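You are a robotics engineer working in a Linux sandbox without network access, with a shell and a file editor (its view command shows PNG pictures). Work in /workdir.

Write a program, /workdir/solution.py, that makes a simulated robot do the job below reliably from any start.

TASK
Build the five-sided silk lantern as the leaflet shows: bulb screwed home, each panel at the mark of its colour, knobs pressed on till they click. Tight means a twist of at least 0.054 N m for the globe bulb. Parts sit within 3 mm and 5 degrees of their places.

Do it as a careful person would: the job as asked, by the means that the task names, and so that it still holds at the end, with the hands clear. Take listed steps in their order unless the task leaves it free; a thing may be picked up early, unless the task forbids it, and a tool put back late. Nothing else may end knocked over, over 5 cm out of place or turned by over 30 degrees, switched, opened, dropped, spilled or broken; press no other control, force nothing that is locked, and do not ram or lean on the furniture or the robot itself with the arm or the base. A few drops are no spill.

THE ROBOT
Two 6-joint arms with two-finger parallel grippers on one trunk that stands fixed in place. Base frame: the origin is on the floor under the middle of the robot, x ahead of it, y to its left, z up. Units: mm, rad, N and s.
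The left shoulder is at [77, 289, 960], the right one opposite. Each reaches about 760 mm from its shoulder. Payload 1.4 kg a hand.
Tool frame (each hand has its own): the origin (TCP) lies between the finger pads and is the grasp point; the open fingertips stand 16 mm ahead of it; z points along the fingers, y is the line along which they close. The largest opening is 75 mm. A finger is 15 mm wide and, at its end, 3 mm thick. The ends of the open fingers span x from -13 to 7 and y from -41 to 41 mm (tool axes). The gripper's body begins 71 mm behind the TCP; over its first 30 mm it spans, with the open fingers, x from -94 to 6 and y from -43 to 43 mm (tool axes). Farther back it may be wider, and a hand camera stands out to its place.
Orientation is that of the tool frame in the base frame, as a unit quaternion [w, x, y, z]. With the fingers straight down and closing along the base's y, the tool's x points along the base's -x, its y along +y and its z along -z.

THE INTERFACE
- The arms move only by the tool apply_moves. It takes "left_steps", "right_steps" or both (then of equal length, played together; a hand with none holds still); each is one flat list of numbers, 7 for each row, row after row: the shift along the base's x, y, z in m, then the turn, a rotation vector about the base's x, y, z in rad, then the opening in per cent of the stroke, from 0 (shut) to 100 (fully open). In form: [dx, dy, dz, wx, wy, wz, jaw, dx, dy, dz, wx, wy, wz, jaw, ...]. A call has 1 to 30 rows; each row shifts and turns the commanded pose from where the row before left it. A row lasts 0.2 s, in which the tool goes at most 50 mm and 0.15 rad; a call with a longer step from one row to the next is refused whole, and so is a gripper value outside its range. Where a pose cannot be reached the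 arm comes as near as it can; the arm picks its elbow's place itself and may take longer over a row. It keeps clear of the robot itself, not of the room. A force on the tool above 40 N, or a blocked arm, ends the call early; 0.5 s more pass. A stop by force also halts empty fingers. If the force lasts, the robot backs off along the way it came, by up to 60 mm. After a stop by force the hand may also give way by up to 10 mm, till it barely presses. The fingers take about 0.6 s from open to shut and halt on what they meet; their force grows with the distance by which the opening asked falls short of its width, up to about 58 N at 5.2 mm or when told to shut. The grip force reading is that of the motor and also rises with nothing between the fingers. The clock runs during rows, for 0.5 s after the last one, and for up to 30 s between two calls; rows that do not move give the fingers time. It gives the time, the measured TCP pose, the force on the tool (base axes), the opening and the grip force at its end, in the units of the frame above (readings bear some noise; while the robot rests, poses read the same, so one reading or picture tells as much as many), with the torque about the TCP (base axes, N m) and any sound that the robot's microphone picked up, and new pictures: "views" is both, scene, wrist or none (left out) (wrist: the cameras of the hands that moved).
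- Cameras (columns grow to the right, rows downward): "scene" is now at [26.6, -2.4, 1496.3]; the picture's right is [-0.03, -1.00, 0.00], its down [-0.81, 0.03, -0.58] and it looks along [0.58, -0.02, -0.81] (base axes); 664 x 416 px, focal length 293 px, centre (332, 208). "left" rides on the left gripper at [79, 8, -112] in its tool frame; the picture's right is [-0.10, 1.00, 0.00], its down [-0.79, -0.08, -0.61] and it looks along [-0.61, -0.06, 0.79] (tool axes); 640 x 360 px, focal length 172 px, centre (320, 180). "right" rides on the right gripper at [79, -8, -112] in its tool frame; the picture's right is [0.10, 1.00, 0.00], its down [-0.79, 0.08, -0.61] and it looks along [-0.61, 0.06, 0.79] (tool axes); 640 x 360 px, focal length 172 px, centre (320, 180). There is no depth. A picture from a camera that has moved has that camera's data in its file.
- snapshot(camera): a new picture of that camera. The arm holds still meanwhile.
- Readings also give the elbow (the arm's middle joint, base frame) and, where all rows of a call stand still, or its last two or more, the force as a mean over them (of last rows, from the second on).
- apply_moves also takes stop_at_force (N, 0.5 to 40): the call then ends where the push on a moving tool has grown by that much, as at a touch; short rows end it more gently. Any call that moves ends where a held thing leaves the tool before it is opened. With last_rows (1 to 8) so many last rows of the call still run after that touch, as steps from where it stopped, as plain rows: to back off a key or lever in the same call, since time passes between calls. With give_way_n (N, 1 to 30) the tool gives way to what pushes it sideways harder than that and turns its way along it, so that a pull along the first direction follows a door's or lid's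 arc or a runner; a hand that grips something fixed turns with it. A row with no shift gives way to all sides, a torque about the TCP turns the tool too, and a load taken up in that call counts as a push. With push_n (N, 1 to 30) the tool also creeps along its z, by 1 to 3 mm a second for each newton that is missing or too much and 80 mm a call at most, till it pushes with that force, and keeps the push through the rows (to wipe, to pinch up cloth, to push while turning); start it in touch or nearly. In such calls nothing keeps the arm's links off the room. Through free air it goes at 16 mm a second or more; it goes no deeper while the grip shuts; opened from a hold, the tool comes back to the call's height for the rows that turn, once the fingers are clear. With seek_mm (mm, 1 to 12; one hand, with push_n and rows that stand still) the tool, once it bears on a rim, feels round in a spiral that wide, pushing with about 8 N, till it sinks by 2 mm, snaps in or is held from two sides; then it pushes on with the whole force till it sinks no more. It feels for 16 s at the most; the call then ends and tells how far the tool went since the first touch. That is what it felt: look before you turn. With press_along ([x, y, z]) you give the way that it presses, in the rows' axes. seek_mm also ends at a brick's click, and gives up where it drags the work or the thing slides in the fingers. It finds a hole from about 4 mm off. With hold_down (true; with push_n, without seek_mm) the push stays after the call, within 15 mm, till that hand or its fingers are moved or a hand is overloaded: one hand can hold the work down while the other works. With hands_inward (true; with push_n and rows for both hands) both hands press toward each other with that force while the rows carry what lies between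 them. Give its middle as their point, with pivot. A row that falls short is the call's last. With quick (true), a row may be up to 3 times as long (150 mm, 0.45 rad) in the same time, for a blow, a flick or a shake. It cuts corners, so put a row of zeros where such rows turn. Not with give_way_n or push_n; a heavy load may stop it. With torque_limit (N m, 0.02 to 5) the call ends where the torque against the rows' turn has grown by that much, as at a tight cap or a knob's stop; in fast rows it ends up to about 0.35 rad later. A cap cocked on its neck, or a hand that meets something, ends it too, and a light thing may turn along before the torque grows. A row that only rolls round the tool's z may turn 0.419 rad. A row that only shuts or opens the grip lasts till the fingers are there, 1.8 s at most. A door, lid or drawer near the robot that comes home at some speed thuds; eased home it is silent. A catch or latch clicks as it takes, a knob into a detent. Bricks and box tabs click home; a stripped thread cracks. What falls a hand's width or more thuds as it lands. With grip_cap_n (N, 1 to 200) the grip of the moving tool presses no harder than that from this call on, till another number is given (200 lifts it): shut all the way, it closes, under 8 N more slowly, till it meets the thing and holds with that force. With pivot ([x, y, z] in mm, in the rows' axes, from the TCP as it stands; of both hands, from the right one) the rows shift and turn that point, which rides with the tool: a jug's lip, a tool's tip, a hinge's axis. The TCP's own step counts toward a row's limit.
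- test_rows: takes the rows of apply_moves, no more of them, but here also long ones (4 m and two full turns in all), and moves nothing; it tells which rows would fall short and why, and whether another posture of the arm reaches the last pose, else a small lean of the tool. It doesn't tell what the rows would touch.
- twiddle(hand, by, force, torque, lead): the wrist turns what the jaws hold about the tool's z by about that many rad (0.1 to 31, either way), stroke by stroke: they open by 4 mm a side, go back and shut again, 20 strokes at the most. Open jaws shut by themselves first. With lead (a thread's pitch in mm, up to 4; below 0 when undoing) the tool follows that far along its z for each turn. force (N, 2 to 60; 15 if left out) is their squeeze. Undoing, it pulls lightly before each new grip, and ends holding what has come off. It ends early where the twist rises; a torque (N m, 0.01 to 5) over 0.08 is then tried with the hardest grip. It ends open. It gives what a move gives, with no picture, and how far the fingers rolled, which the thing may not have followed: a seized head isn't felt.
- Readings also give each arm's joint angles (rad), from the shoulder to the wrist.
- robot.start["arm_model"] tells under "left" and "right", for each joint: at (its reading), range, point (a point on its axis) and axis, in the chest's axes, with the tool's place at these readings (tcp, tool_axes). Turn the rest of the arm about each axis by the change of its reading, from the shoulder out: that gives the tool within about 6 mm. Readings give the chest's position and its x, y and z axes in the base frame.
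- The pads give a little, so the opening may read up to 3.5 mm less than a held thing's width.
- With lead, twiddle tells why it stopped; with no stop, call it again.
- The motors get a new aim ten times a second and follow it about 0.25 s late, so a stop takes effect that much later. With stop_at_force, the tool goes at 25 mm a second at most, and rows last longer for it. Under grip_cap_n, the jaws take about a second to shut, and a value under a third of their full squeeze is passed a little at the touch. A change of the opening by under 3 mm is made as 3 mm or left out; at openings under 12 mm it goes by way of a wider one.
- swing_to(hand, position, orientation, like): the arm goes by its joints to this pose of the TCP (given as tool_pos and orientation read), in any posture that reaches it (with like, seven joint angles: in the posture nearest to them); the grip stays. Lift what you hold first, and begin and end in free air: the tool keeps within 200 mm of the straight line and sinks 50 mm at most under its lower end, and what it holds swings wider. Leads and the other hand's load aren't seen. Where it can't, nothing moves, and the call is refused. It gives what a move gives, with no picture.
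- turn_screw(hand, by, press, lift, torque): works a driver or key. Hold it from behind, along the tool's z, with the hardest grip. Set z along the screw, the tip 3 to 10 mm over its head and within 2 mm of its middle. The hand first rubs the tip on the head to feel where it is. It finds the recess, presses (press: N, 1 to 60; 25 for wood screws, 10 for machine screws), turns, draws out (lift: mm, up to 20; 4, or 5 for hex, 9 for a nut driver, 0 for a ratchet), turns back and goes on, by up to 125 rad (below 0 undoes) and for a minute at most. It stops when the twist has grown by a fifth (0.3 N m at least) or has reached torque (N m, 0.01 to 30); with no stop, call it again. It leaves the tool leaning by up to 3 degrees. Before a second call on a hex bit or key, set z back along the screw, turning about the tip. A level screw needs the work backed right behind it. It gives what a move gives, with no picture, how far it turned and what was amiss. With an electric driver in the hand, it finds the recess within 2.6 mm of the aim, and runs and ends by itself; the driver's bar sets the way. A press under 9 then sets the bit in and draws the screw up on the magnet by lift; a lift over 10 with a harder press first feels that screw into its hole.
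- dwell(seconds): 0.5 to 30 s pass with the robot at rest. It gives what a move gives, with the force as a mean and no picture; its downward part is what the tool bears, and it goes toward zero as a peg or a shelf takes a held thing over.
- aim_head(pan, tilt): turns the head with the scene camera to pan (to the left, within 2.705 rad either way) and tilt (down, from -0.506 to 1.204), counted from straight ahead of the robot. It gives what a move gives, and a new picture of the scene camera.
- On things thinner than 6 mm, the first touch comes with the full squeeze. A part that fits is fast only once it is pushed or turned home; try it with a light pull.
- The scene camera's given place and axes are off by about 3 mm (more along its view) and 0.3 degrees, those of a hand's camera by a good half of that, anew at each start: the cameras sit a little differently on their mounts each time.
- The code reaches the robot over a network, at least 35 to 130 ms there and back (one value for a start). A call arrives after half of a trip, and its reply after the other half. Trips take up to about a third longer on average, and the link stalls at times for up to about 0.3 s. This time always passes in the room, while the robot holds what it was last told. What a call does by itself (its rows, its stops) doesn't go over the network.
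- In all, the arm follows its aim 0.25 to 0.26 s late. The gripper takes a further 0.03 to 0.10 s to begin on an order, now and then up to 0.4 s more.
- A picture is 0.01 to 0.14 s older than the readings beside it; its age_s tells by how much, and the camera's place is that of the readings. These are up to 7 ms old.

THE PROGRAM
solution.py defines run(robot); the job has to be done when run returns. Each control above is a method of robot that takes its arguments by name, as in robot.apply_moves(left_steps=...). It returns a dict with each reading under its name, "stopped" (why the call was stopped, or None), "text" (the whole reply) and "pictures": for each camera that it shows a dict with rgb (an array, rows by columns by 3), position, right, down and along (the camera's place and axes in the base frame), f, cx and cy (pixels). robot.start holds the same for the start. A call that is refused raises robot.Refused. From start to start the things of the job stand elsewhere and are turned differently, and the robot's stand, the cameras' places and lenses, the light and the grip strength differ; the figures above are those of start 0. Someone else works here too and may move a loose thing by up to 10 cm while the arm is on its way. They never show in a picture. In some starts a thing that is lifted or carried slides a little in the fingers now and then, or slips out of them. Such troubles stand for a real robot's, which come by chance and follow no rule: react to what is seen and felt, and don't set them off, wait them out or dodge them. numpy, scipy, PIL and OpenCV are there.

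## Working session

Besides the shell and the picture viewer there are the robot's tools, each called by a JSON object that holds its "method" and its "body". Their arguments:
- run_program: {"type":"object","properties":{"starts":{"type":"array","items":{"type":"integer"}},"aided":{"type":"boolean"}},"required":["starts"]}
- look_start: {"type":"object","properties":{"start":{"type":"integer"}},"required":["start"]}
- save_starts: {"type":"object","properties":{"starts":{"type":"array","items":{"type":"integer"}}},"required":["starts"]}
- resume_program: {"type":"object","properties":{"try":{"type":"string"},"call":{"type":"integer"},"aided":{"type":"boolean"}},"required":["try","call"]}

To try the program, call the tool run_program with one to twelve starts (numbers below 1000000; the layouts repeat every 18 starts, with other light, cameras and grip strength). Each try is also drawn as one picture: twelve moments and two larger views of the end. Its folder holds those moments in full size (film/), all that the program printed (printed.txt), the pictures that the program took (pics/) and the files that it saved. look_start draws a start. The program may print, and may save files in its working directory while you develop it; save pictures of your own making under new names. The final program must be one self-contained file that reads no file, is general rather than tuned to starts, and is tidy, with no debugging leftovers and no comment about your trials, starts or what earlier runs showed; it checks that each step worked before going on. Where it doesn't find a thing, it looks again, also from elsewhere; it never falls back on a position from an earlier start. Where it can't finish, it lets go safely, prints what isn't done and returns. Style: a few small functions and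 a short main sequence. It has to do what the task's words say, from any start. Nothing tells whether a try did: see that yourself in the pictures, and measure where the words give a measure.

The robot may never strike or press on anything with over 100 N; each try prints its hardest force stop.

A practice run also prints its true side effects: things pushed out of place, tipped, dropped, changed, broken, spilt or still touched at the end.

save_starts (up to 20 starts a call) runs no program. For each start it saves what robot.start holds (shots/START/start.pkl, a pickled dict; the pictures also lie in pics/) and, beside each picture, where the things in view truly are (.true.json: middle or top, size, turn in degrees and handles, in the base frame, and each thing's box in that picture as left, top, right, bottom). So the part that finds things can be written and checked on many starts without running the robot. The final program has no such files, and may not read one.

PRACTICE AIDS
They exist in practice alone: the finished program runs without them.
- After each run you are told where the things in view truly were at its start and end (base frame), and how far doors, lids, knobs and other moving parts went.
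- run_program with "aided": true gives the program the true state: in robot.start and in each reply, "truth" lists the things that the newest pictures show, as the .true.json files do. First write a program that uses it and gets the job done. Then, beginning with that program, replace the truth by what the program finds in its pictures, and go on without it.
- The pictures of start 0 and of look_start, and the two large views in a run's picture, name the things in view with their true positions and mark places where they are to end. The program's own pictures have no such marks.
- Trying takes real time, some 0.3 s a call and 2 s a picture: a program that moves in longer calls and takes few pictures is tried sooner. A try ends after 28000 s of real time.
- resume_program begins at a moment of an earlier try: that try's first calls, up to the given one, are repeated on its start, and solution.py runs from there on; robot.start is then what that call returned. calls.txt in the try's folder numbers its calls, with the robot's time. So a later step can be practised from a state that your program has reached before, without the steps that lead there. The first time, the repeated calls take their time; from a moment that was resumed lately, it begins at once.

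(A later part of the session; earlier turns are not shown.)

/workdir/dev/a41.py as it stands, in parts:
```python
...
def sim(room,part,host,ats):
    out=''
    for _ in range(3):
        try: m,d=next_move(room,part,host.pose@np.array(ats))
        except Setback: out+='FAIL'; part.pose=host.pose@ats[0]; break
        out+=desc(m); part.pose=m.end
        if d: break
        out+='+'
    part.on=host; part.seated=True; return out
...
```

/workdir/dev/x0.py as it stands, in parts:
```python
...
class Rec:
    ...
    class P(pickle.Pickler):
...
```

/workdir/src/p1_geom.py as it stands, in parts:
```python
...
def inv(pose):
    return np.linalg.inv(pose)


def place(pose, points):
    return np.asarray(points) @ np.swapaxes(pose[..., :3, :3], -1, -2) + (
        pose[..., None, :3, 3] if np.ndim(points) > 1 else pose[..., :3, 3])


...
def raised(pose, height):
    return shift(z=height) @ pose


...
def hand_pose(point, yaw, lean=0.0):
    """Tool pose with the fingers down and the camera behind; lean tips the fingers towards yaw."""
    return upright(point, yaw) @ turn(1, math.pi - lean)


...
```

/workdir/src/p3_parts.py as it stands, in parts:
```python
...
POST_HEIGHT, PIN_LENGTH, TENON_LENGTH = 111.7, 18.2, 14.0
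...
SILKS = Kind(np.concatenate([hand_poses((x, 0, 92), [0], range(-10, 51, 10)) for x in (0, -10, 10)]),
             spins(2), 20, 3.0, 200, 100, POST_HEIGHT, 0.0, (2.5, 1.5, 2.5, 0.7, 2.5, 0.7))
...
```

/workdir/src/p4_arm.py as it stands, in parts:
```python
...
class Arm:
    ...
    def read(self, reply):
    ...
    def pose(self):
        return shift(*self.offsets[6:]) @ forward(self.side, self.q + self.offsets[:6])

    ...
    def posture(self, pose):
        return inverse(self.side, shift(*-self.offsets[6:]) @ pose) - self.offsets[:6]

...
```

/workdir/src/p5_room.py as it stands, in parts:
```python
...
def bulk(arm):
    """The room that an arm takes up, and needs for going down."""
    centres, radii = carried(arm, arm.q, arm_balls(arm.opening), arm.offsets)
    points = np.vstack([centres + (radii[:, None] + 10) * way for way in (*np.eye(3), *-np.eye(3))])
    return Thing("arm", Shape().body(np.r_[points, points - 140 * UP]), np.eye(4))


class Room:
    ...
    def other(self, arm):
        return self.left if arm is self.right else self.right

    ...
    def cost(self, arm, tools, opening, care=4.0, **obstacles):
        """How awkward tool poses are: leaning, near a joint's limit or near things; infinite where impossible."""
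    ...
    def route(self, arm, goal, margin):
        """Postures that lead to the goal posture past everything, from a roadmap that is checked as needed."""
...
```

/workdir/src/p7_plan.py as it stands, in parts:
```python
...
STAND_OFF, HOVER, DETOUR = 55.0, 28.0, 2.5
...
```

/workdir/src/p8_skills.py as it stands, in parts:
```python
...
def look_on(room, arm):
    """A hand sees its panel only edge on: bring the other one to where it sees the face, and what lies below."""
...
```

```bash
cd /workdir/dev; python - <<'E'
s=open('a41.py').read()
s=s.replace("        if d: break\n","""        if d and part.kind is SILKS:
            a=m.arm; a.held,a.hold,a.opening=part,inv(m.grasp),3.0; part.pose=raised(m.end,POST_HEIGHT+HOVER); a.q=a.posture(part.pose@m.grasp); room.parked={room.other(a).name}; res=['none']
            room.other(a).q=room.other(a).posture(hand_pose((225,470*room.other(a).side,990),0))
            def trav(o,P): res[0]='%s c%.1f%s'%(place(inv(part.pose)@P,o.mount[:3,3]).round().astype(int),room.cost(o,P[None],o.opening,30.,also=[bulk(a)])[0],'' if room.route(o,o.posture(P),16.) is not None else 'NOROUTE')
            room.travel=trav; t=time.time(); look_on(room,a); out+='{%s %.1fs}'%(res[0],time.time()-t); a.held=None; part.pose=m.end; room.parked={'left','right'}
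        if d: break
""")
open('a41.py','w').write(s)
E
(OMP_NUM_THREADS=1 python a41.py 0 1 2 3 4 5 6 7 8 > ../tmp/p1.txt 2>&1 &  OMP_NUM_THREADS=1 python a41.py 9 10 11 12 13 14 15 16 17 > ../tmp/p2.txt 2>&1; wait); cat ../tmp/p1.txt ../tmp/p2.txt
```

```text
0 base [ 432. -100.] moved 120/22 rR 422 rL 546 r0.2(20>20) bulb l0.8(33>50) 
   posts r0.9(30>30)+r0.9(40>40) r0.8(30>30) r0.7(30>30) r0.5(30>30) r0.4(30>30) 
   pan r1.0(30>30){[103 178 123] c1.0 0.1s} r1.0(40>40){[-61 227  47] c0.9 0.1s} r0.4(20>20){[-103  178  123] c0.7 0.1s} r0.4(20>20){[166 166  47] c0.6 0.1s} r0.5(30>30){[  0 235  47] c1.2 0.1s} ring l0.4(30>30) 
   knobs r0.8(10>10) l0.9(20>20) l0.9(20>20) r0.9(10>10) l1.6(40>40) 5s
1 base [ 352. -116.] moved 34/-6 rR 345 rL 508 r0.0(0>0) bulb l0.7(24>50) 
   posts r0.3(0>0) r0.2(0>0) r0.2(10>10) r0.2(0>0) r0.1(0>0) 
   pan r0.4(20>20){[ 53 199 123] c1.1 0.1s} r0.4(10>10){[ 166 -166   47] c1.1 0.3s} r0.6(20>20){[-61 227  47] c0.8 0.4s} r0.3(10>10){[-103  178  123] c0.9 0.1s} r0.3(10>10){[118 204  47] c0.9 0.1s} ring r0.1(0>0) 
   knobs r0.8(10>10) l0.7(10>10) r0.9(10>10) r1.3(20>20) FAIL 5s
2 base [ 344. -148.] moved 50/-23 rR 322 rL 530 r0.0(0>0) bulb l0.9(51>20) 
   posts r0.3(0>0) r0.3(20>20) r0.4(20>20) r0.3(20>20) r0.3(20>20) 
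   pan r0.4(20>20){[  0 235  47] c0.8 0.1s} r0.3(10>10){[-103  178  123] c0.8 0.1s} r0.3(10>10){[  0 235  47] c1.0 0.1s} r0.5(20>20){[103 178 123] c0.9 0.1s} r0.4(10>10){[-146  146  123] c0.9 0.1s} ring r0.2(10>10) 
   knobs r0.5(0>0) l0.9(20>20) r0.5(0>0) r0.5(0>0) l1.7(40>40) 5s
3 base [ 328. -132.] moved 21/26 rR 316 rL 508 r0.0(0>0) bulb l0.7(30>40) 
   posts r0.1(0>0) r0.2(10>10) r0.2(10>10) r0.2(10>10) r0.1(10>10) 
   pan r0.4(10>10){[ 166 -166   47] c1.2 0.1s} r0.5(20>20){[-61 227  47] c0.8 0.2s} r0.3(10>10){[-103  178  123] c0.9 0.1s} r0.3(10>10){[ 61 227  47] c0.7 0.1s} r0.4(10>10){[ 53 199 123] c2.2 0.1s} ring r0.2(10>10) 
   knobs l0.7(10>10) r0.7(10>10) r0.5(0>0) r1.2(20>20) l2.0(30>30) 4s
4 base [400. -12.] moved 97/24 rR 445 rL 461 l0.1(10>10) bulb l2.3(42>70) 
   posts r0.5(20>20)+r0.6(30>30) r0.5(20>20) r0.5(30>30) r0.4(20>20) r0.3(20>20) 
   pan r1.3(20>20){[ 146 -146  123] c0.6 0.1s} r1.5(50>50){[-53 199 123] c0.8 0.1s} r0.4(20>20){[  0 235  47] c1.2 0.1s} r0.4(20>20){[-53 199 123] c0.7 0.1s} r0.6(30>30){[ 61 227  47] c1.1 0.1s} ring l0.2(10>10) 
   knobs l0.7(0>0) l0.6(10>10) l0.9(20>20) r0.9(20>20) l1.9(40>40) 6s
5 base [ 352. -116.] moved 43/6 rR 345 rL 508 r0.0(0>0) bulb FAIL 
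   posts r0.2(0>0) r0.3(10>10) r0.2(10>10) r0.3(20>20) r0.3(20>20) 
   pan r0.6(20>20){[103 178 123] c1.1 0.1s} r0.4(10>10){[-61 227  47] c1.0 0.1s} r0.4(20>20){[  0 206 123] c0.8 0.1s} r0.3(10>10){[118 204  47] c1.0 0.1s} r0.3(10>10){[  0 235  47] c1.1 0.1s} ring r0.2(10>10) 
   knobs l0.7(10>10) r0.5(0>0) r0.5(0>0) r0.5(0>0) r0.6(10>10) 12s
6 base [ 332. -131.] moved 0/-16 rR 320 rL 509 r0.0(0>0) bulb l0.6(21>50) 
   posts r0.1(0>0) r0.2(10>10) r0.2(10>10) r0.2(10>10) r0.1(10>10) 
   pan r0.5(20>20){[103 178 123] c1.1 0.1s} r0.4(10>10){[-61 227  47] c1.1 0.2s} r0.4(10>10){[-53 199 123] c0.8 0.1s} r0.3(10>10){[118 204  47] c0.9 0.3s} r0.3(10>10){[  0 235  47] c1.1 0.1s} ring r0.2(10>10) 
   knobs l0.7(10>10) l1.2(20>20) r1.2(20>20) r0.5(0>0) r1.2(20>20) 5s
7 base [ 384. -100.] moved 87/-1 rR 380 rL 514 r0.1(0>0) bulb l0.6(30>40) 
   posts r1.3(20>20) r0.4(20>20) r0.3(20>20) r0.3(20>20) r0.2(20>20) 
   pan r0.4(20>20){[-53 199 123] c0.8 0.1s} r0.3(10>10){[118 204  47] c0.9 0.1s} r0.3(10>10){[-61 227  47] c0.9 0.1s} r0.6(30>30){[103 178 123] c0.8 0.1s} r0.5(10>10){[-61 227  47] c1.0 0.1s} ring l0.3(20>20) 
   knobs r0.5(0>0) l0.7(10>10) l1.2(30>30) r0.9(20>20) r1.2(30>30) 4s
8 base [376. -92.] moved 10/25 rR 378 rL 503 r0.0(0>0) bulb r1.7(28>70) 
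   posts r0.2(0>0) r0.1(10>10) r0.2(10>10) r0.1(10>10) r0.1(0>0) 
   pan r0.5(10>10){[ 166 -166   47] c1.1 0.2s} r0.7(30>30){[-61 227  47] c0.8 0.2s} r0.3(10>10){[-103  178  123] c1.0 0.1s} r0.3(10>10){[-61 227  47] c0.8 0.1s} r0.4(20>20){[ 53 199 123] c1.1 0.1s} ring r0.2(10>10) 
   knobs r0.5(0>0) r0.8(10>10) l0.8(10>10) r0.7(0>0) FAIL 5s
9 base [392. -92.] moved 79/-2 rR 391 rL 513 r0.1(0>0) bulb l0.8(33>50) 
   posts r0.8(30>30)+r0.5(30>30) r0.5(30>30) r0.3(20>20) r0.3(20>20) r0.2(20>20) 
   pan r0.9(40>40){[ 53 199 123] c0.9 0.1s} r0.6(20>20){[-61 227  47] c1.0 0.1s} r0.5(20>20){[-53 199 123] c0.8 0.1s} r0.3(10>10){[118 204  47] c0.9 0.1s} r0.3(10>10){[-61 227  47] c0.9 0.1s} ring l0.3(20>20) 
   knobs l0.7(10>10) r0.5(0>0) r0.8(10>10) l1.2(30>30) l1.6(40>40) 6s
10 base [336. -52.] moved 110/-21 rR 371 rL 447 r0.1(0>0) bulb l0.7(40>30) 
   posts r0.3(20>20) r0.2(0>0) r0.2(10>10) r0.2(10>10) r0.1(10>10) 
   pan r0.3(10>10){[118 204  47] c1.1 2.2s} r0.6(30>30){[118 204  47] c1.0 0.1s} r0.5(10>10){[-103  178  123] c0.9 0.1s} r0.4(20>20){[  0 235  47] c0.7 0.1s} r0.3(10>10){[ 53 199 123] c0.9 0.1s} ring l0.2(10>10) 
   knobs l0.5(0>0) l0.6(10>10) r0.5(0>0) l0.9(10>10) r0.9(10>10) 7s
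11 base [ 392. -148.] moved 95/15 rR 365 rL 557 r0.1(0>0) bulb l0.6(30>40) 
   posts r2.4(0>0) r0.3(20>20) r0.4(20>20) r0.3(20>20) r0.2(20>20) 
   pan r0.5(10>10){[103 178 123] c2.1 0.1s} r0.6(30>30){[-118  204   47] c0.9 0.1s} r0.3(10>10){[  0 235  47] c1.5 0.1s} r0.3(10>10){[ 53 199 123] c0.9 0.1s} r0.4(20>20){[ 61 227  47] c1.2 0.1s} ring l0.4(30>30) 
   knobs l0.9(20>20) r0.5(0>0) r0.7(0>0) r0.7(0>0) l1.7(40>40) 4s
12 base [280.  36.] moved 73/-26 rR 401 rL 343 l0.0(0>0) bulb l0.9(17>60) 
   posts r0.3(20>20) r0.2(0>0) r0.2(10>10) r0.2(0>0) r0.1(0>0) 
   pan r0.8(20>20){[-53 199 123] c0.6 0.2s} r1.4(30>30){[ 118 -204   47] c0.9 0.1s} r0.3(10>10){[-53 199 123] c0.8 0.1s} r0.3(10>10){[118 204  47] c1.4NOROUTE 6.4s} r0.6(20>20){[ 61 227  47] c0.7 0.1s} ring l0.1(0>0) 
   knobs l0.5(0>0) l1.2(20>20) l0.6(0>0) l1.3(20>20) l1.2(20>20) 12s
13 base [ 328. -132.] moved 9/0 rR 316 rL 508 r0.0(0>0) bulb l1.0(39>40) 
   posts r0.1(0>0) r0.2(10>10) r0.1(0>0) r0.2(0>0) r0.2(10>10) 
   pan r0.4(10>10){[-53 199 123] c0.8 0.1s} r0.3(10>10){[118 204  47] c1.0 0.3s} r0.3(10>10){[  0 235  47] c1.2 0.1s} r0.5(20>20){[103 178 123] c1.2 0.1s} r0.4(10>10){[-61 227  47] c1.1 0.2s} ring r0.2(0>0) 
   knobs r0.5(0>0) l1.3(20>20) r1.2(20>20) r0.7(0>0) r4.9(40>40) 5s
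14 base [ 352. -116.] moved 81/-26 rR 345 rL 508 r0.1(0>0) bulb l0.8(24>50) 
   posts r0.2(0>0) r0.3(10>10) r0.2(10>10) r0.3(20>20) r0.2(20>20) 
   pan r0.3(10>10){[  0 235  47] c1.2 0.1s} r0.5(30>30){[103 178 123] c0.9 0.1s} r0.4(10>10){[-61 227  47] c1.1 0.1s} r0.4(20>20){[  0 206 123] c0.8 0.1s} r0.3(10>10){[118 204  47] c1.0 0.2s} ring l0.3(20>20) 
   knobs l0.7(10>10) r0.5(0>0) r0.5(0>0) l0.9(20>20) FAIL 5s
15 base [328. -84.] moved 105/3 rR 344 rL 468 r0.1(0>0) bulb l0.8(11>60) 
   posts r0.1(0>0) r0.2(10>10) r0.2(10>10) r0.2(10>10) r0.1(0>0) 
   pan r0.4(20>20){[118 204  47] c0.8 0.1s} r0.4(10>10){[  61 -227   47] c1.9 0.1s} r0.6(20>20){[-53 199 123] c0.7 0.1s} r0.3(10>10){[ 61 227  47] c1.4 0.1s} r0.3(10>10){[-53 199 123] c0.7 0.1s} ring l0.2(10>10) 
   knobs l0.6(10>10) l1.0(10>10) l0.9(20>20) l0.9(20>20) r1.3(20>20) 5s
16 base [392. -92.] moved 65/21 rR 391 rL 513 r0.1(0>0) bulb l0.6(30>40) 
   posts r0.5(20>20)+r0.4(20>20) r0.4(20>20) r0.4(20>20) r0.4(20>20) r0.2(20>20) 
   pan r0.7(20>20){[146 146 123] c1.2 0.1s} r0.9(40>40){[-61 227  47] c0.9 0.1s} r0.3(10>10){[-103  178  123] c0.8 0.1s} r0.3(10>10){[  0 235  47] c0.9 0.2s} r0.5(20>20){[ 53 199 123] c1.0 0.1s} ring l0.3(20>20) 
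   knobs l0.9(20>20) l0.9(20>20) l1.2(30>30) r0.5(0>0) r0.8(10>10) 6s
17 base [432.  12.] moved 27/-6 rR 485 rL 470 l0.1(10>10) bulb FAIL 
   posts r0.8(30>30)+r0.5(30>30) r0.8(40>40) r0.4(20>20) r0.4(20>20) r0.2(20>20) 
   pan r1.2(40>40){[ 61 227  47] c0.7 0.1s} r0.4(20>20){[-103  178  123] c0.9 0.1s} r0.4(20>20){[166 166  47] c0.7 0.1s} FAIL r2.8(40>40){[-103  178  123] c0.7 0.1s} ring l0.2(10>10) 
   knobs l0.6(0>0) l0.6(10>10) l0.9(20>20) l0.9(20>20) l1.2(30>30) 5s
```

```bash
cd /workdir; ls; ls src dev runs; wc -l src/*.py; cat dev/mk.sh
```

```text
dev
pics
runs
shots
solution.py
src
start0
tmp
dev:
a1.py
a10.py
a11.py
a12.py
a13.py
a14.py
a15.py
a16.py
a17.py
a18.py
a19.py
a2.py
a20.py
a21.py
a22.py
a23.py
a24.py
a25.py
a26.py
a27.py
a28.py
a29.py
a3.py
a30.py
a31.py
a32.py
a33.py
a34.py
a35.py
a36.py
a37.py
a38.py
a39.py
a4.py
a40.py
a41.py
a42.py
a43.py
a44.py
a45.py
a46.py
a47.py
a48.py
a5.py
a50.py
a51.py
a52.py
a53.py
a54.py
a55.py
a56.py
a57.py
a6.py
a7.py
a8.py
a9.py
e1.py
e10.py
e11.py
e12.py
e13.py
e14.py
e15.py
e16.py
e17.py
e18.py
e19.py
e2.py
e3.py
e4.py
e5.py
e6.py
e7.py
e8.py
e9.py
ed.py
k2.py
kin.py
lib0.py
mk.sh
mont.py
ov.py
pics.py
t1.txt
util.py
vis0.py
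x0.py

runs:
002_start1
003_start1
004_start1
005_start1
006_start1
007_start1
008_start1
009_start1
010_start1
011_start1
012_start1
013_start1
014_start1
015_start1
016_start1
017_start1
018_start1
019_start1
020_start1
021_start0
021_start1
021_start10
021_start11
021_start12
021_start13
021_start14
021_start15
021_start16
021_start17
021_start2
021_start3
021_start4
021_start5
021_start6
021_start7
021_start8
021_start9
023_start1
024_start1
025_start1
026_start1
027_start1
028_start1
029_start1
030_start1
031_start1
031_start2
032_start1
032_start2
032_start3
032_start6
033_start3

src:
p1_geom.py
p2_vision.py
p3_parts.py
p4_arm.py
p5_room.py
p6_survey.py
p7_plan.py
p8_skills.py
p9_job.py
  165 src/p1_geom.py
  303 src/p2_vision.py
  107 src/p3_parts.py
  173 src/p4_arm.py
  180 src/p5_room.py
   92 src/p6_survey.py
   75 src/p7_plan.py
  207 src/p8_skills.py
  149 src/p9_job.py
 1451 total
#!/bin/bash
# mk.sh eN [run tag]
cd /workdir; cat src/p*.py dev/x0.py dev/$1.py > solution.py
if [ -n "$2" ]; then python - "$2" "$3" >> solution.py <<'PY'
import sys,pickle,glob
n,_,st=sys.argv[1].partition(':')
for r in pickle.load(open(glob.glob(f'/workdir/runs/{int(n):03d}_start{st or "*"}/log.pkl')[0],'rb')):
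    if sys.argv[2] in r.get('ck',{}): s=r['ck'][sys.argv[2]]
print('STATE=',repr(s)); print('resume at call',s[0],file=sys.stderr)
PY
fi
python -c "import ast;ast.parse(open('solution.py').read())"
```

```bash
cd /workdir; cat src/p1*.py src/p2*.py
```

```text
import itertools
import math
from collections import namedtuple

import cv2
import numpy as np
from scipy.linalg import block_diag
from scipy.optimize import linear_sum_assignment
from scipy.sparse.csgraph import dijkstra
from scipy.spatial import ConvexHull
from scipy.spatial.transform import Rotation

# ---------------------------------------------------------------- geometry (mm, rad, 4x4 poses)

rad = math.radians
FIFTH = 2 * math.pi / 5
UP = np.array([0.0, 0.0, 1.0])


def shift(x=0.0, y=0.0, z=0.0):
    pose = np.eye(4)
    pose[:3, 3] = x, y, z
    return pose


def turn(axis, angle):
    """Turn about x, y or z (0, 1, 2); an array of angles gives an array of poses."""
    i, j = (axis + 1) % 3, (axis + 2) % 3
    pose = np.tile(np.eye(4), np.shape(angle) + (1, 1))
    pose[..., i, i] = pose[..., j, j] = np.cos(angle)
    pose[..., j, i] = np.sin(angle)
    pose[..., i, j] = -np.sin(angle)
    return pose


def inv(pose):
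    return np.linalg.inv(pose)


def place(pose, points):
    return np.asarray(points) @ np.swapaxes(pose[..., :3, :3], -1, -2) + (
        pose[..., None, :3, 3] if np.ndim(points) > 1 else pose[..., :3, 3])


def nudged(pose, twist):
    """The pose shifted by twist[:3] and turned about its own origin by twist[3:], in outer axes."""
    out = pose.copy()
    out[:3, :3] = Rotation.from_rotvec(twist[3:]).as_matrix() @ pose[:3, :3]
    out[:3, 3] += twist[:3]
    return out


def twist_to(a, b):
    return np.r_[b[:3, 3] - a[:3, 3], Rotation.from_matrix(b[:3, :3] @ a[:3, :3].T).as_rotvec()]


def raised(pose, height):
    return shift(z=height) @ pose


def unit(v):
    return v / np.maximum(np.linalg.norm(v, axis=-1, keepdims=True), 1e-9)


def heading(v):
    return math.atan2(v[1], v[0])


def wrapped(angle, period=2 * math.pi):
    return (angle + period / 2) % period - period / 2


def upright(point, yaw=0.0):
    return shift(*point) @ turn(2, yaw)


def spins(count):
    return turn(2, 2 * math.pi * np.arange(count) / count)


def along(direction):
    """A turn that takes z to the direction by the shortest way."""
    azimuth = heading(direction)
    return turn(2, azimuth) @ turn(1, math.atan2(math.hypot(*direction[:2]), direction[2])) @ turn(2, -azimuth)


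def polygon(count, radius, z=0.0):
    angles = 2 * math.pi * np.arange(count) / count
    return np.c_[radius * np.cos(angles), radius * np.sin(angles), np.full(count, z)]


def rectangle(xs, ys, z=0.0):
    return np.array([[xs[0], ys[0], z], [xs[1], ys[0], z], [xs[1], ys[1], z], [xs[0], ys[1], z]], float)


def box_corners(xs, ys, zs):
    return np.array(list(itertools.product(xs, ys, zs)), float)


# ---------------------------------------------------------------- arm kinematics

JOINTS = [0, 1, 3, 4, 5, 6]
LIMITS = np.array([[-2.58, -1.53, 0.45, -1.535, 0.04, -2.059], [3.01, 2.05, 3.05, 1.535, 3.1, 2.059]])
UPPER_ARM, FOREARM, WRIST_DROP = 264.0, (245.0, 60.0), 74.0
TOOL = turn(1, math.pi) @ shift(44.0, 0.0, 166.3)


def hand_pose(point, yaw, lean=0.0):
    """Tool pose with the fingers down and the camera behind; lean tips the fingers towards yaw."""
    return upright(point, yaw) @ turn(1, math.pi - lean)


def hand_poses(point, yaws, leans):
    """The tool poses for all pairs of these yaws and leans, in degrees."""
    return hand_pose(point, *np.radians(list(itertools.product(yaws, leans))).T)


def shoulder(side):
    return np.array([60.0, 300.0 * side, 960.0])


def links(side, q):
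    """Frames of the six joints and of the tool; side is +1 for left, and q may be an array of postures."""
    q = np.moveaxis(np.asarray(q), -1, 0)
    steps = [shift(*shoulder(side)) @ turn(2, -side * q[0]),
             shift(x=20) @ turn(1, q[1]),
             shift(z=UPPER_ARM) @ turn(1, q[2] - math.pi / 2),
             shift(FOREARM[0], 0, FOREARM[1]) @ turn(1, q[3] - math.pi / 2),
             shift(z=-WRIST_DROP) @ turn(0, side * (q[4] - math.pi / 2)),
             turn(2, side * q[5]), TOOL]
    return list(itertools.accumulate(steps, np.matmul))


def forward(side, q):
    return links(side, q)[-1]


def jacobian(side, q):
    *frames, tool = links(side, q)
    axes = [f[:3, k] * s for f, k, s in zip(frames, (2, 1, 1, 1, 0, 2), (-side, 1, 1, 1, side, side))]
    return np.array([np.r_[np.cross(a, tool[:3, 3] - f[:3, 3]), a] for a, f in zip(axes, frames)]).T


def inverse(side, pose):
    """Joint angles for a tool pose (or an array of them); the arm is stretched where it is too far."""
    wrist = pose @ inv(TOOL)
    x, y, z = np.moveaxis(wrist[..., :3, 3] - shoulder(side), -1, 0)
    azimuth = np.arctan2(y, x)
    m = turn(2, -azimuth) @ wrist
    pitch = np.arctan2(m[..., 0, 2], m[..., 2, 2])
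    out, up = np.hypot(x, y) - 20 + WRIST_DROP * np.sin(pitch), z + WRIST_DROP * np.cos(pitch)
    fore = math.hypot(*FOREARM)
    bend = np.arccos(np.clip((out ** 2 + up ** 2 - UPPER_ARM ** 2 - fore ** 2) / (2 * UPPER_ARM * fore), -1, 1))
    q2 = np.arctan2(out, up) - np.arctan2(fore * np.sin(bend), UPPER_ARM + fore * np.cos(bend))
    q3 = bend + heading(FOREARM)
    return np.stack([-side * azimuth, q2, q3, pitch + math.pi - q2 - q3,
                     math.pi / 2 - side * np.arcsin(np.clip(m[..., 1, 2], -1, 1)),
                     side * np.arctan2(m[..., 1, 0], m[..., 1, 1])], -1)


def leeway(q):
    """How far the posture is from the nearest joint limit."""
    return np.minimum(q - LIMITS[0], LIMITS[1] - q).min(-1)


# ---------------------------------------------------------------- pictures

# Hue and its spread (degrees), then the ranges of saturation and brightness, all from log(RGB).
MATERIALS = {
    "wood": (61, 11, 0.27, 1.1, 3.7, 9.0),
    "walnut": (50, 13, 0.3, 1.4, 2.4, 4.3),
    "brass": (74, 10, 0.75, 9.0, 2.8, 9.0),
    "gold": (71, 12, 0.23, 9.0, 2.6, 9.0),
    "white": (0, 999, -1.0, 0.26, 4.85, 9.0),
    "ivory": (65, 18, -1.0, 0.36, 3.9, 9.0),
    "red": (30, 11, 0.6, 9.0, 2.6, 9.0),
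    "yellow": (82, 8, 0.6, 9.0, 3.3, 9.0),
    "green": (135, 22, 0.3, 9.0, 2.6, 9.0),
    "blue": (255, 18, 0.35, 9.0, 2.4, 9.0),
    "purple": (303, 18, 0.35, 9.0, 2.4, 9.0),
}
COLOURS = ("red", "yellow", "green", "blue", "purple")
BLENDS = {"silk": dict.fromkeys(COLOURS, 1.0), "glass": {"white": 1.0, "ivory": 0.45},
          "pine": {"wood": 1.0, "walnut": 0.6}}
LAYER = {name: k for k, name in enumerate([*MATERIALS, *BLENDS])}


def within(value, low, high, soft):
    return np.clip(np.minimum(value - low, high - value) / soft + 0.5, 0, 1)


def tones(rgb):
    r, g, b = np.moveaxis(np.log(rgb + 8), -1, 0)
    warm, sunny = r - g, (r + g - 2 * b) / math.sqrt(3)
    return np.degrees(np.arctan2(sunny, warm)), np.hypot(warm, sunny), (r + g + b) / 3


class Picture:
    """A camera picture with its pose and, for each material, a map of how much a pixel looks like it."""

    def __init__(self, data):
        self.rgb = np.asarray(data["rgb"], np.float32)
        self.focal, self.centre = data["f"], np.array([data["cx"], data["cy"]]) - 0.5
        self.pose = shift(*data["position"])
        self.pose[:3, :3] = Rotation.from_matrix(np.c_[data["right"], data["down"], data["along"]]).as_matrix()
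        hue, saturation, brightness = tones(cv2.GaussianBlur(self.rgb, (0, 0), 0.5))
        maps = [np.exp(-0.5 * (wrapped(hue - h, 360) / spread) ** 2) * within(saturation, s0, s1, 0.16)
                * within(brightness, b0, b1, 0.8) for h, spread, s0, s1, b0, b1 in MATERIALS.values()]
        maps += [np.max([share * maps[LAYER[name]] for name, share in blend.items()], 0) for blend in BLENDS.values()]
        self.maps = np.array(maps, np.float32)
        self.maps[:, [0, -1]] = self.maps[:, :, [0, -1]] = 0

    @property
    def eye(self):
        return self.pose[:3, 3]

    def pixels(self, points):
        local = (points - self.eye) @ self.pose[:3, :3]
        return local[..., :2] / np.maximum(local[..., 2:], 1.0) * self.focal + self.centre

    def on_level(self, pixel, z):
        ray = self.pose[:3, :3] @ np.r_[(pixel - self.centre) / self.focal, 1.0]
        return self.eye + ray * (z - self.eye[2]) / ray[2]

    def contains(self, pixels):
        return np.all((pixels > 3) & (pixels < np.array(self.rgb.shape[1::-1]) - 4), -1)

    def likeness(self, layer, pixels):
        height, width = self.maps.shape[1:]
        u, v = np.moveaxis(pixels + 0.5, -1, 0)
        return self.maps[layer, v.clip(0, height - 1).astype(int), u.clip(0, width - 1).astype(int)]

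    def outward(self, points, tangents):
        """Pixels of edge points, and the edges' normals there, pointing away from the material."""
        pixels = self.pixels(points)
        along = unit(self.pixels(points + 0.1 * tangents) - pixels)
        return pixels, np.stack([-along[..., 1], along[..., 0]], -1)

    def find_edges(self, pixels, normals, layers, reach):
        """Offsets along the normals to the nearest steps out of each material, and their quality."""
        steps = np.arange(-reach - 2, reach + 2.01, 0.5)
        line = pixels[:, None] + steps[:, None] * normals[:, None]
        beside = (normals[:, ::-1] * [0.7, -0.7])[:, None]
        profile = sum(cv2.remap(self.rgb, (line + k * beside).astype(np.float32), None, cv2.INTER_CUBIC,
                                borderMode=cv2.BORDER_REPLICATE) for k in (-1, 0, 1)) / 3
        like = self.likeness(layers[:, None], line)
        slope = np.linalg.norm(profile[:, 2:] - profile[:, :-2], axis=2)
        before, peak, after = slope[:, 1:-3], slope[:, 2:-2], slope[:, 3:-1]
        quality = ((peak >= before) & (peak >= after) & (peak > 5)) * peak / (peak + 15) \
            * like[:, :-6] * (1.25 - like[:, 6:]) * np.exp(-0.5 * (steps[3:-3] / reach) ** 2)
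        rows, best = np.arange(len(pixels)), quality.argmax(1)
        a, b, c = before[rows, best], peak[rows, best], after[rows, best]
        return steps[3:-3][best] + 0.25 * (a - c) / np.minimum(a - 2 * b + c, -1e-6), quality[rows, best]


# ---------------------------------------------------------------- shapes, and fitting them to pictures

def hidden(points, eye, solids):
    """Which points have a convex solid between them and the eye."""
    mask = np.zeros(len(points), bool)
    for planes in solids:
        start = points @ planes[:, :3].T + planes[:, 3]
        rate = (eye - points) @ planes[:, :3].T
        cross = -start / np.where(np.abs(rate) < 1e-9, 1e-9, rate)
        enter = np.where(rate <= -1e-9, cross, 0).max(1)
        mask |= np.maximum(enter, 0) < np.where(rate > -1e-9, cross, 1).min(1)
    return mask


class Shape:
    """The edges that a thing shows, each with its material on the left, and the convex bodies that it is made of.

    A plain thing is of one material throughout, so that only its silhouette shows."""

    def __init__(self, plain=False):
        self.plain, self.edges, self.cones, self.balls, self.bodies, self.corners = plain, [], [], [], [], []

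    def face(self, corners, material, step=3.0, cut_out=False, sides=None):
        """A flat face, counter-clockwise from outside; cut_out makes it a patch within that material."""
        corners = np.asarray(corners, float)
        normal = unit(np.cross(corners - corners.mean(0), np.roll(corners, -1, 0) - corners.mean(0)).sum(0))
        for k in range(len(corners)) if sides is None else sides:
            a, b = corners[k], corners[(k + 1) % len(corners)]
            for part in np.linspace(0, 1, max(1, round(np.linalg.norm(b - a) / step)) + 2)[1:-1]:
                self.edges.append([*(a + part * (b - a)), *unit(a - b if cut_out else b - a), LAYER[material],
                                   self.plain, *normal])
        return self

    def prism(self, outline, height, material, step=3.0):
        low, high = np.asarray(outline, float), np.asarray(outline) + height * UP
        for k in range(len(low)):
            self.face([low[k - 1], low[k], high[k], high[k - 1]], material, step)
        return self.face(high, material, step).face(low[::-1], material, step).body(np.r_[low, high])

    def rim(self, z, radius, material, count=24):
        """The lower end of a cylinder's wall."""
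        for x, y, _ in polygon(count, 1.0):
            self.edges.append([radius * x, radius * y, z, -y, x, 0, LAYER[material], self.plain, x, y, 0])
        return self

    def cone(self, low, high, material, step=3.0):
        """A wall turned about z, between two (height, radius) pairs."""
        slope = (high[1] - low[1]) / (high[0] - low[0])
        for z, r in np.linspace(low, high, round((high[0] - low[0]) / step) + 3)[1:-1]:
            self.cones.append([z, r, slope, LAYER[material]])
        return self.turned(low, high)

    def ball(self, z, radius, material):
        self.balls.append((z * UP, radius, LAYER[material]))
        return self.turned(*[(z + radius * math.sin(a), radius * math.cos(a)) for a in np.linspace(-1.3, 1.3, 5)])

    def turned(self, *profile):
        return self.body(np.vstack([polygon(10, r, z) for z, r in profile]))

    def body(self, corners):
        self.bodies.append(np.unique(ConvexHull(corners).equations.round(5), axis=0))
        self.corners.extend(corners)
        return self

    def solids(self, pose, grow=0.0):
        """The bodies, each as its bounding planes."""
        back = inv(pose)
        return [planes @ back - [0, 0, 0, grow] for planes in self.bodies]

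    def distance(self, pose, points):
        """How far the points are from the bodies at the least."""
        local = place(inv(pose), points)
        found = np.maximum(local - np.max(self.corners, 0), np.min(self.corners, 0) - local).max(-1)
        near = found < 70
        found[near] = np.maximum(found[near], np.min(
            [(local[near] @ planes[:, :3].T + planes[:, 3]).max(-1) for planes in self.bodies], 0))
        return found

    def filling(self):
        """Points about a finger's width apart that fill the bodies."""
        ticks = [np.linspace(a, b, int((b - a) / 14) + 2) for a, b in zip(np.min(self.corners, 0), np.max(self.corners, 0))]
        points = box_corners(*ticks)
        return np.r_[points[self.distance(np.eye(4), points) < 4], self.corners[::3]]

    def outline(self, pose, eye, others=()):
        """Points, tangents and materials of the edges that can be seen from the eye."""
        local = place(inv(pose), eye)
        edges, parts = np.reshape(self.edges, (-1, 11)), [np.zeros((0, 7))]
        edges = edges[(unit(local - edges[:, :3]) * edges[:, 8:]).sum(1) > 0.1 * (1 - edges[:, 7]), :8]
        z, r, slope, layer = np.reshape(self.cones, (-1, 4)).T
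        cosine = (r + slope * (local[2] - z)) / math.hypot(*local[:2])
        for angle in heading(local) + np.arccos(cosine.clip(-1, 1)) * [[-1], [1]]:
            normals = np.c_[np.cos(angle), np.sin(angle), -slope]
            points = np.c_[r[:, None] * normals[:, :2], z]
            parts.append(np.c_[points, unit(np.cross(local - points, normals)), layer][np.abs(cosine) < 1])
        for centre, radius, layer in self.balls:
            sine = min(radius / np.linalg.norm(local - centre), 1.0)
            normals = polygon(round(9 * radius ** 0.5), math.sqrt(1 - sine ** 2), sine) @ along(local - centre)[:3, :3].T
            points = centre + radius * normals
            parts.append(np.c_[points, unit(np.cross(local - points, normals)), np.full(len(points), layer)])
        found = np.r_[edges, np.insert(np.vstack(parts), 7, self.plain, 1)]
        points, tangents = place(pose, found[:, :3]), found[:, 3:6] @ pose[:3, :3].T
        behind = points + 200 * found[:, 7:] * unit(points - eye)
        seen = ~hidden(behind, eye, self.solids(pose, -0.2)) & ~hidden(points, eye, others)
        return points[seen], tangents[seen], found[seen, 6].astype(int)


class Group:
    """Shapes that are fast to each other, each given with its pose in the group's frame."""

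    def __init__(self, *members):
        self.members = list(members)

    def solids(self, pose, grow=0.0):
        return [solid for shape, at in self.members for solid in shape.solids(pose @ at, grow)]

    def distance(self, pose, points):
        return np.min([shape.distance(pose @ at, points) for shape, at in self.members], 0)

    def outline(self, pose, eye, others=()):
        solids = [shape.solids(pose @ at, -0.3) for shape, at in self.members]
        parts = [shape.outline(pose @ at, eye, sum(solids[:k] + solids[k + 1:], list(others)))
                 for k, (shape, at) in enumerate(self.members)]
        return tuple(map(np.concatenate, zip(*parts)))


def scores(picture, outline, origin, twists, gaps):
    """How well an outline parts its materials from the rest, when nudged by each twist; gaps are in pixels."""
    points, tangents, layers = (values[::len(outline[0]) // 100 + 1] for values in outline)
    points = points + twists[:, None, :3] + np.cross(twists[:, None, 3:], points - origin)
    pixels, normals = picture.outward(points, tangents)
    normals *= np.resize(gaps, len(layers))[:, None]
    parted = picture.likeness(layers, pixels - normals) - picture.likeness(layers, pixels + normals)
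    return parted.sum(1) / max(len(layers), 8)


def narrow(picture, others, shape, expected, covariance, random):
    """Draw poses from the covariance, and then ever closer round those that suit the picture best."""
    root, mean, scatter = np.linalg.cholesky(covariance), np.zeros(6), 1.3 * np.eye(6)
    outline = shape.outline(expected, picture.eye, others)
    size = picture.focal / np.linalg.norm(picture.eye - expected[:3, 3])
    for widest in np.clip(size * np.array([9, 7, 5, 3, 2]), 2.5, 16):
        draws = mean + random.normal(size=(800, 6)) @ scatter.T
        merit = scores(picture, outline, expected[:3, 3], draws @ root.T, np.geomspace(2, widest, 3))
        best = draws[np.argsort(0.003 * (draws ** 2).sum(1) - merit)[:20]]
        mean, scatter = best[:8].mean(0), np.linalg.cholesky(np.cov(best.T) + 0.1 * scatter @ scatter.T)
    return nudged(expected, root @ best[0])


def locate(views, shape, expected, covariance, enough=0.85, tries=6):
    """The best of some fits that start from the expected pose and from different searches in the first view."""
    random, fits = np.random.default_rng(0), [Fit(views, shape, expected, covariance, reaches=(8, 6, 4, 3, 2, 1.5))]
    while len(fits) <= tries and not any(fit.share > enough for fit in fits):
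        fits.append(Fit(views, shape, expected, covariance, narrow(*views[0], shape, expected, covariance, random)))
    return max(fits, key=lambda fit: fit.count * fit.share)


def scan(picture, shape, cells, step, others=(), allowed=None):
    """The poses that suit the picture best, one for each cell: a pose that is shifted over a square of 100 mm."""
    ticks = np.arange(-50, 50, step)
    twists = np.c_[box_corners(ticks, ticks, [0]), np.zeros((len(ticks) ** 2, 3))]
    found = []
    for cell in cells:
        free = twists[allowed(cell, twists[:, :3])] if allowed else twists
        if len(free):
            merit = scores(picture, shape.outline(cell, picture.eye, others), cell[:3, 3], free, (1.5, 0.4 * step))
            found.append((merit.max(), nudged(cell, free[merit.argmax()])))
    return [pose for _, pose in sorted(found, key=lambda pair: -pair[0])]


def spread(sigmas, about=np.eye(4), thing=None):
    """Covariance of a thing's twist from standard deviations (mm and degrees) along and about a frame's axes."""
    root = np.kron(np.eye(2), about[:3, :3]) * np.r_[sigmas[:3], np.radians(sigmas[3:])]
    if thing is not None:
        root[:3] += np.cross(root[3:].T, thing[:3, 3] - about[:3, 3]).T
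    return root @ root.T


class Fit:
    """A shape's pose fitted to the edges in some (picture, hiding solids) views, held near an expected pose."""
    EDGE_NOISE = 0.5

    def __init__(self, views, shape, expected, covariance, start=None, reaches=(5, 4, 3, 2, 1.5)):
        self.pose = expected if start is None else start
        prior = np.linalg.inv(covariance)
        for reach in reaches:
            rows, gaps, quality = map(np.concatenate, zip(*(self.measure(*view, shape, reach) for view in views)))
            step, off = np.zeros(6), twist_to(self.pose, expected)
            for _ in range(5):
                misfit = gaps - rows @ step
                weights = (quality > 0.08) / (1 + (misfit / (0.3 * reach)) ** 2) ** 2 / self.EDGE_NOISE ** 2
                self.information = rows.T * weights @ rows
                step = np.linalg.solve(self.information + prior, rows.T @ (weights * gaps) + prior @ off)
            self.pose = nudged(self.pose, step)
        self.covariance = np.linalg.inv(self.information + prior)
        self.count = int(((quality > 0.08) & (np.abs(misfit) < 0.6)).sum())
        self.share = self.count / max(len(gaps), 20)
        self.good = self.share > 0.5

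    def measure(self, picture, others, shape, reach):
        points, tangents, layers = shape.outline(self.pose, picture.eye, others)
        pixels, normals = picture.outward(points, tangents)
        keep = picture.contains(pixels)
        if not keep.any():
            return np.zeros((0, 6)), np.zeros(0), np.zeros(0)
        points, pixels, normals = points[keep], pixels[keep], normals[keep]
        depth = (points - picture.eye) @ picture.pose[:3, 2]
        pull = np.c_[normals * picture.focal, -((pixels - picture.centre) * normals).sum(1)] / depth[:, None]
        pull = pull @ picture.pose[:3, :3].T
        rows = np.c_[pull, np.cross(points - self.pose[:3, 3], pull)]
        return (rows, *picture.find_edges(pixels, normals, layers[keep], reach))
```

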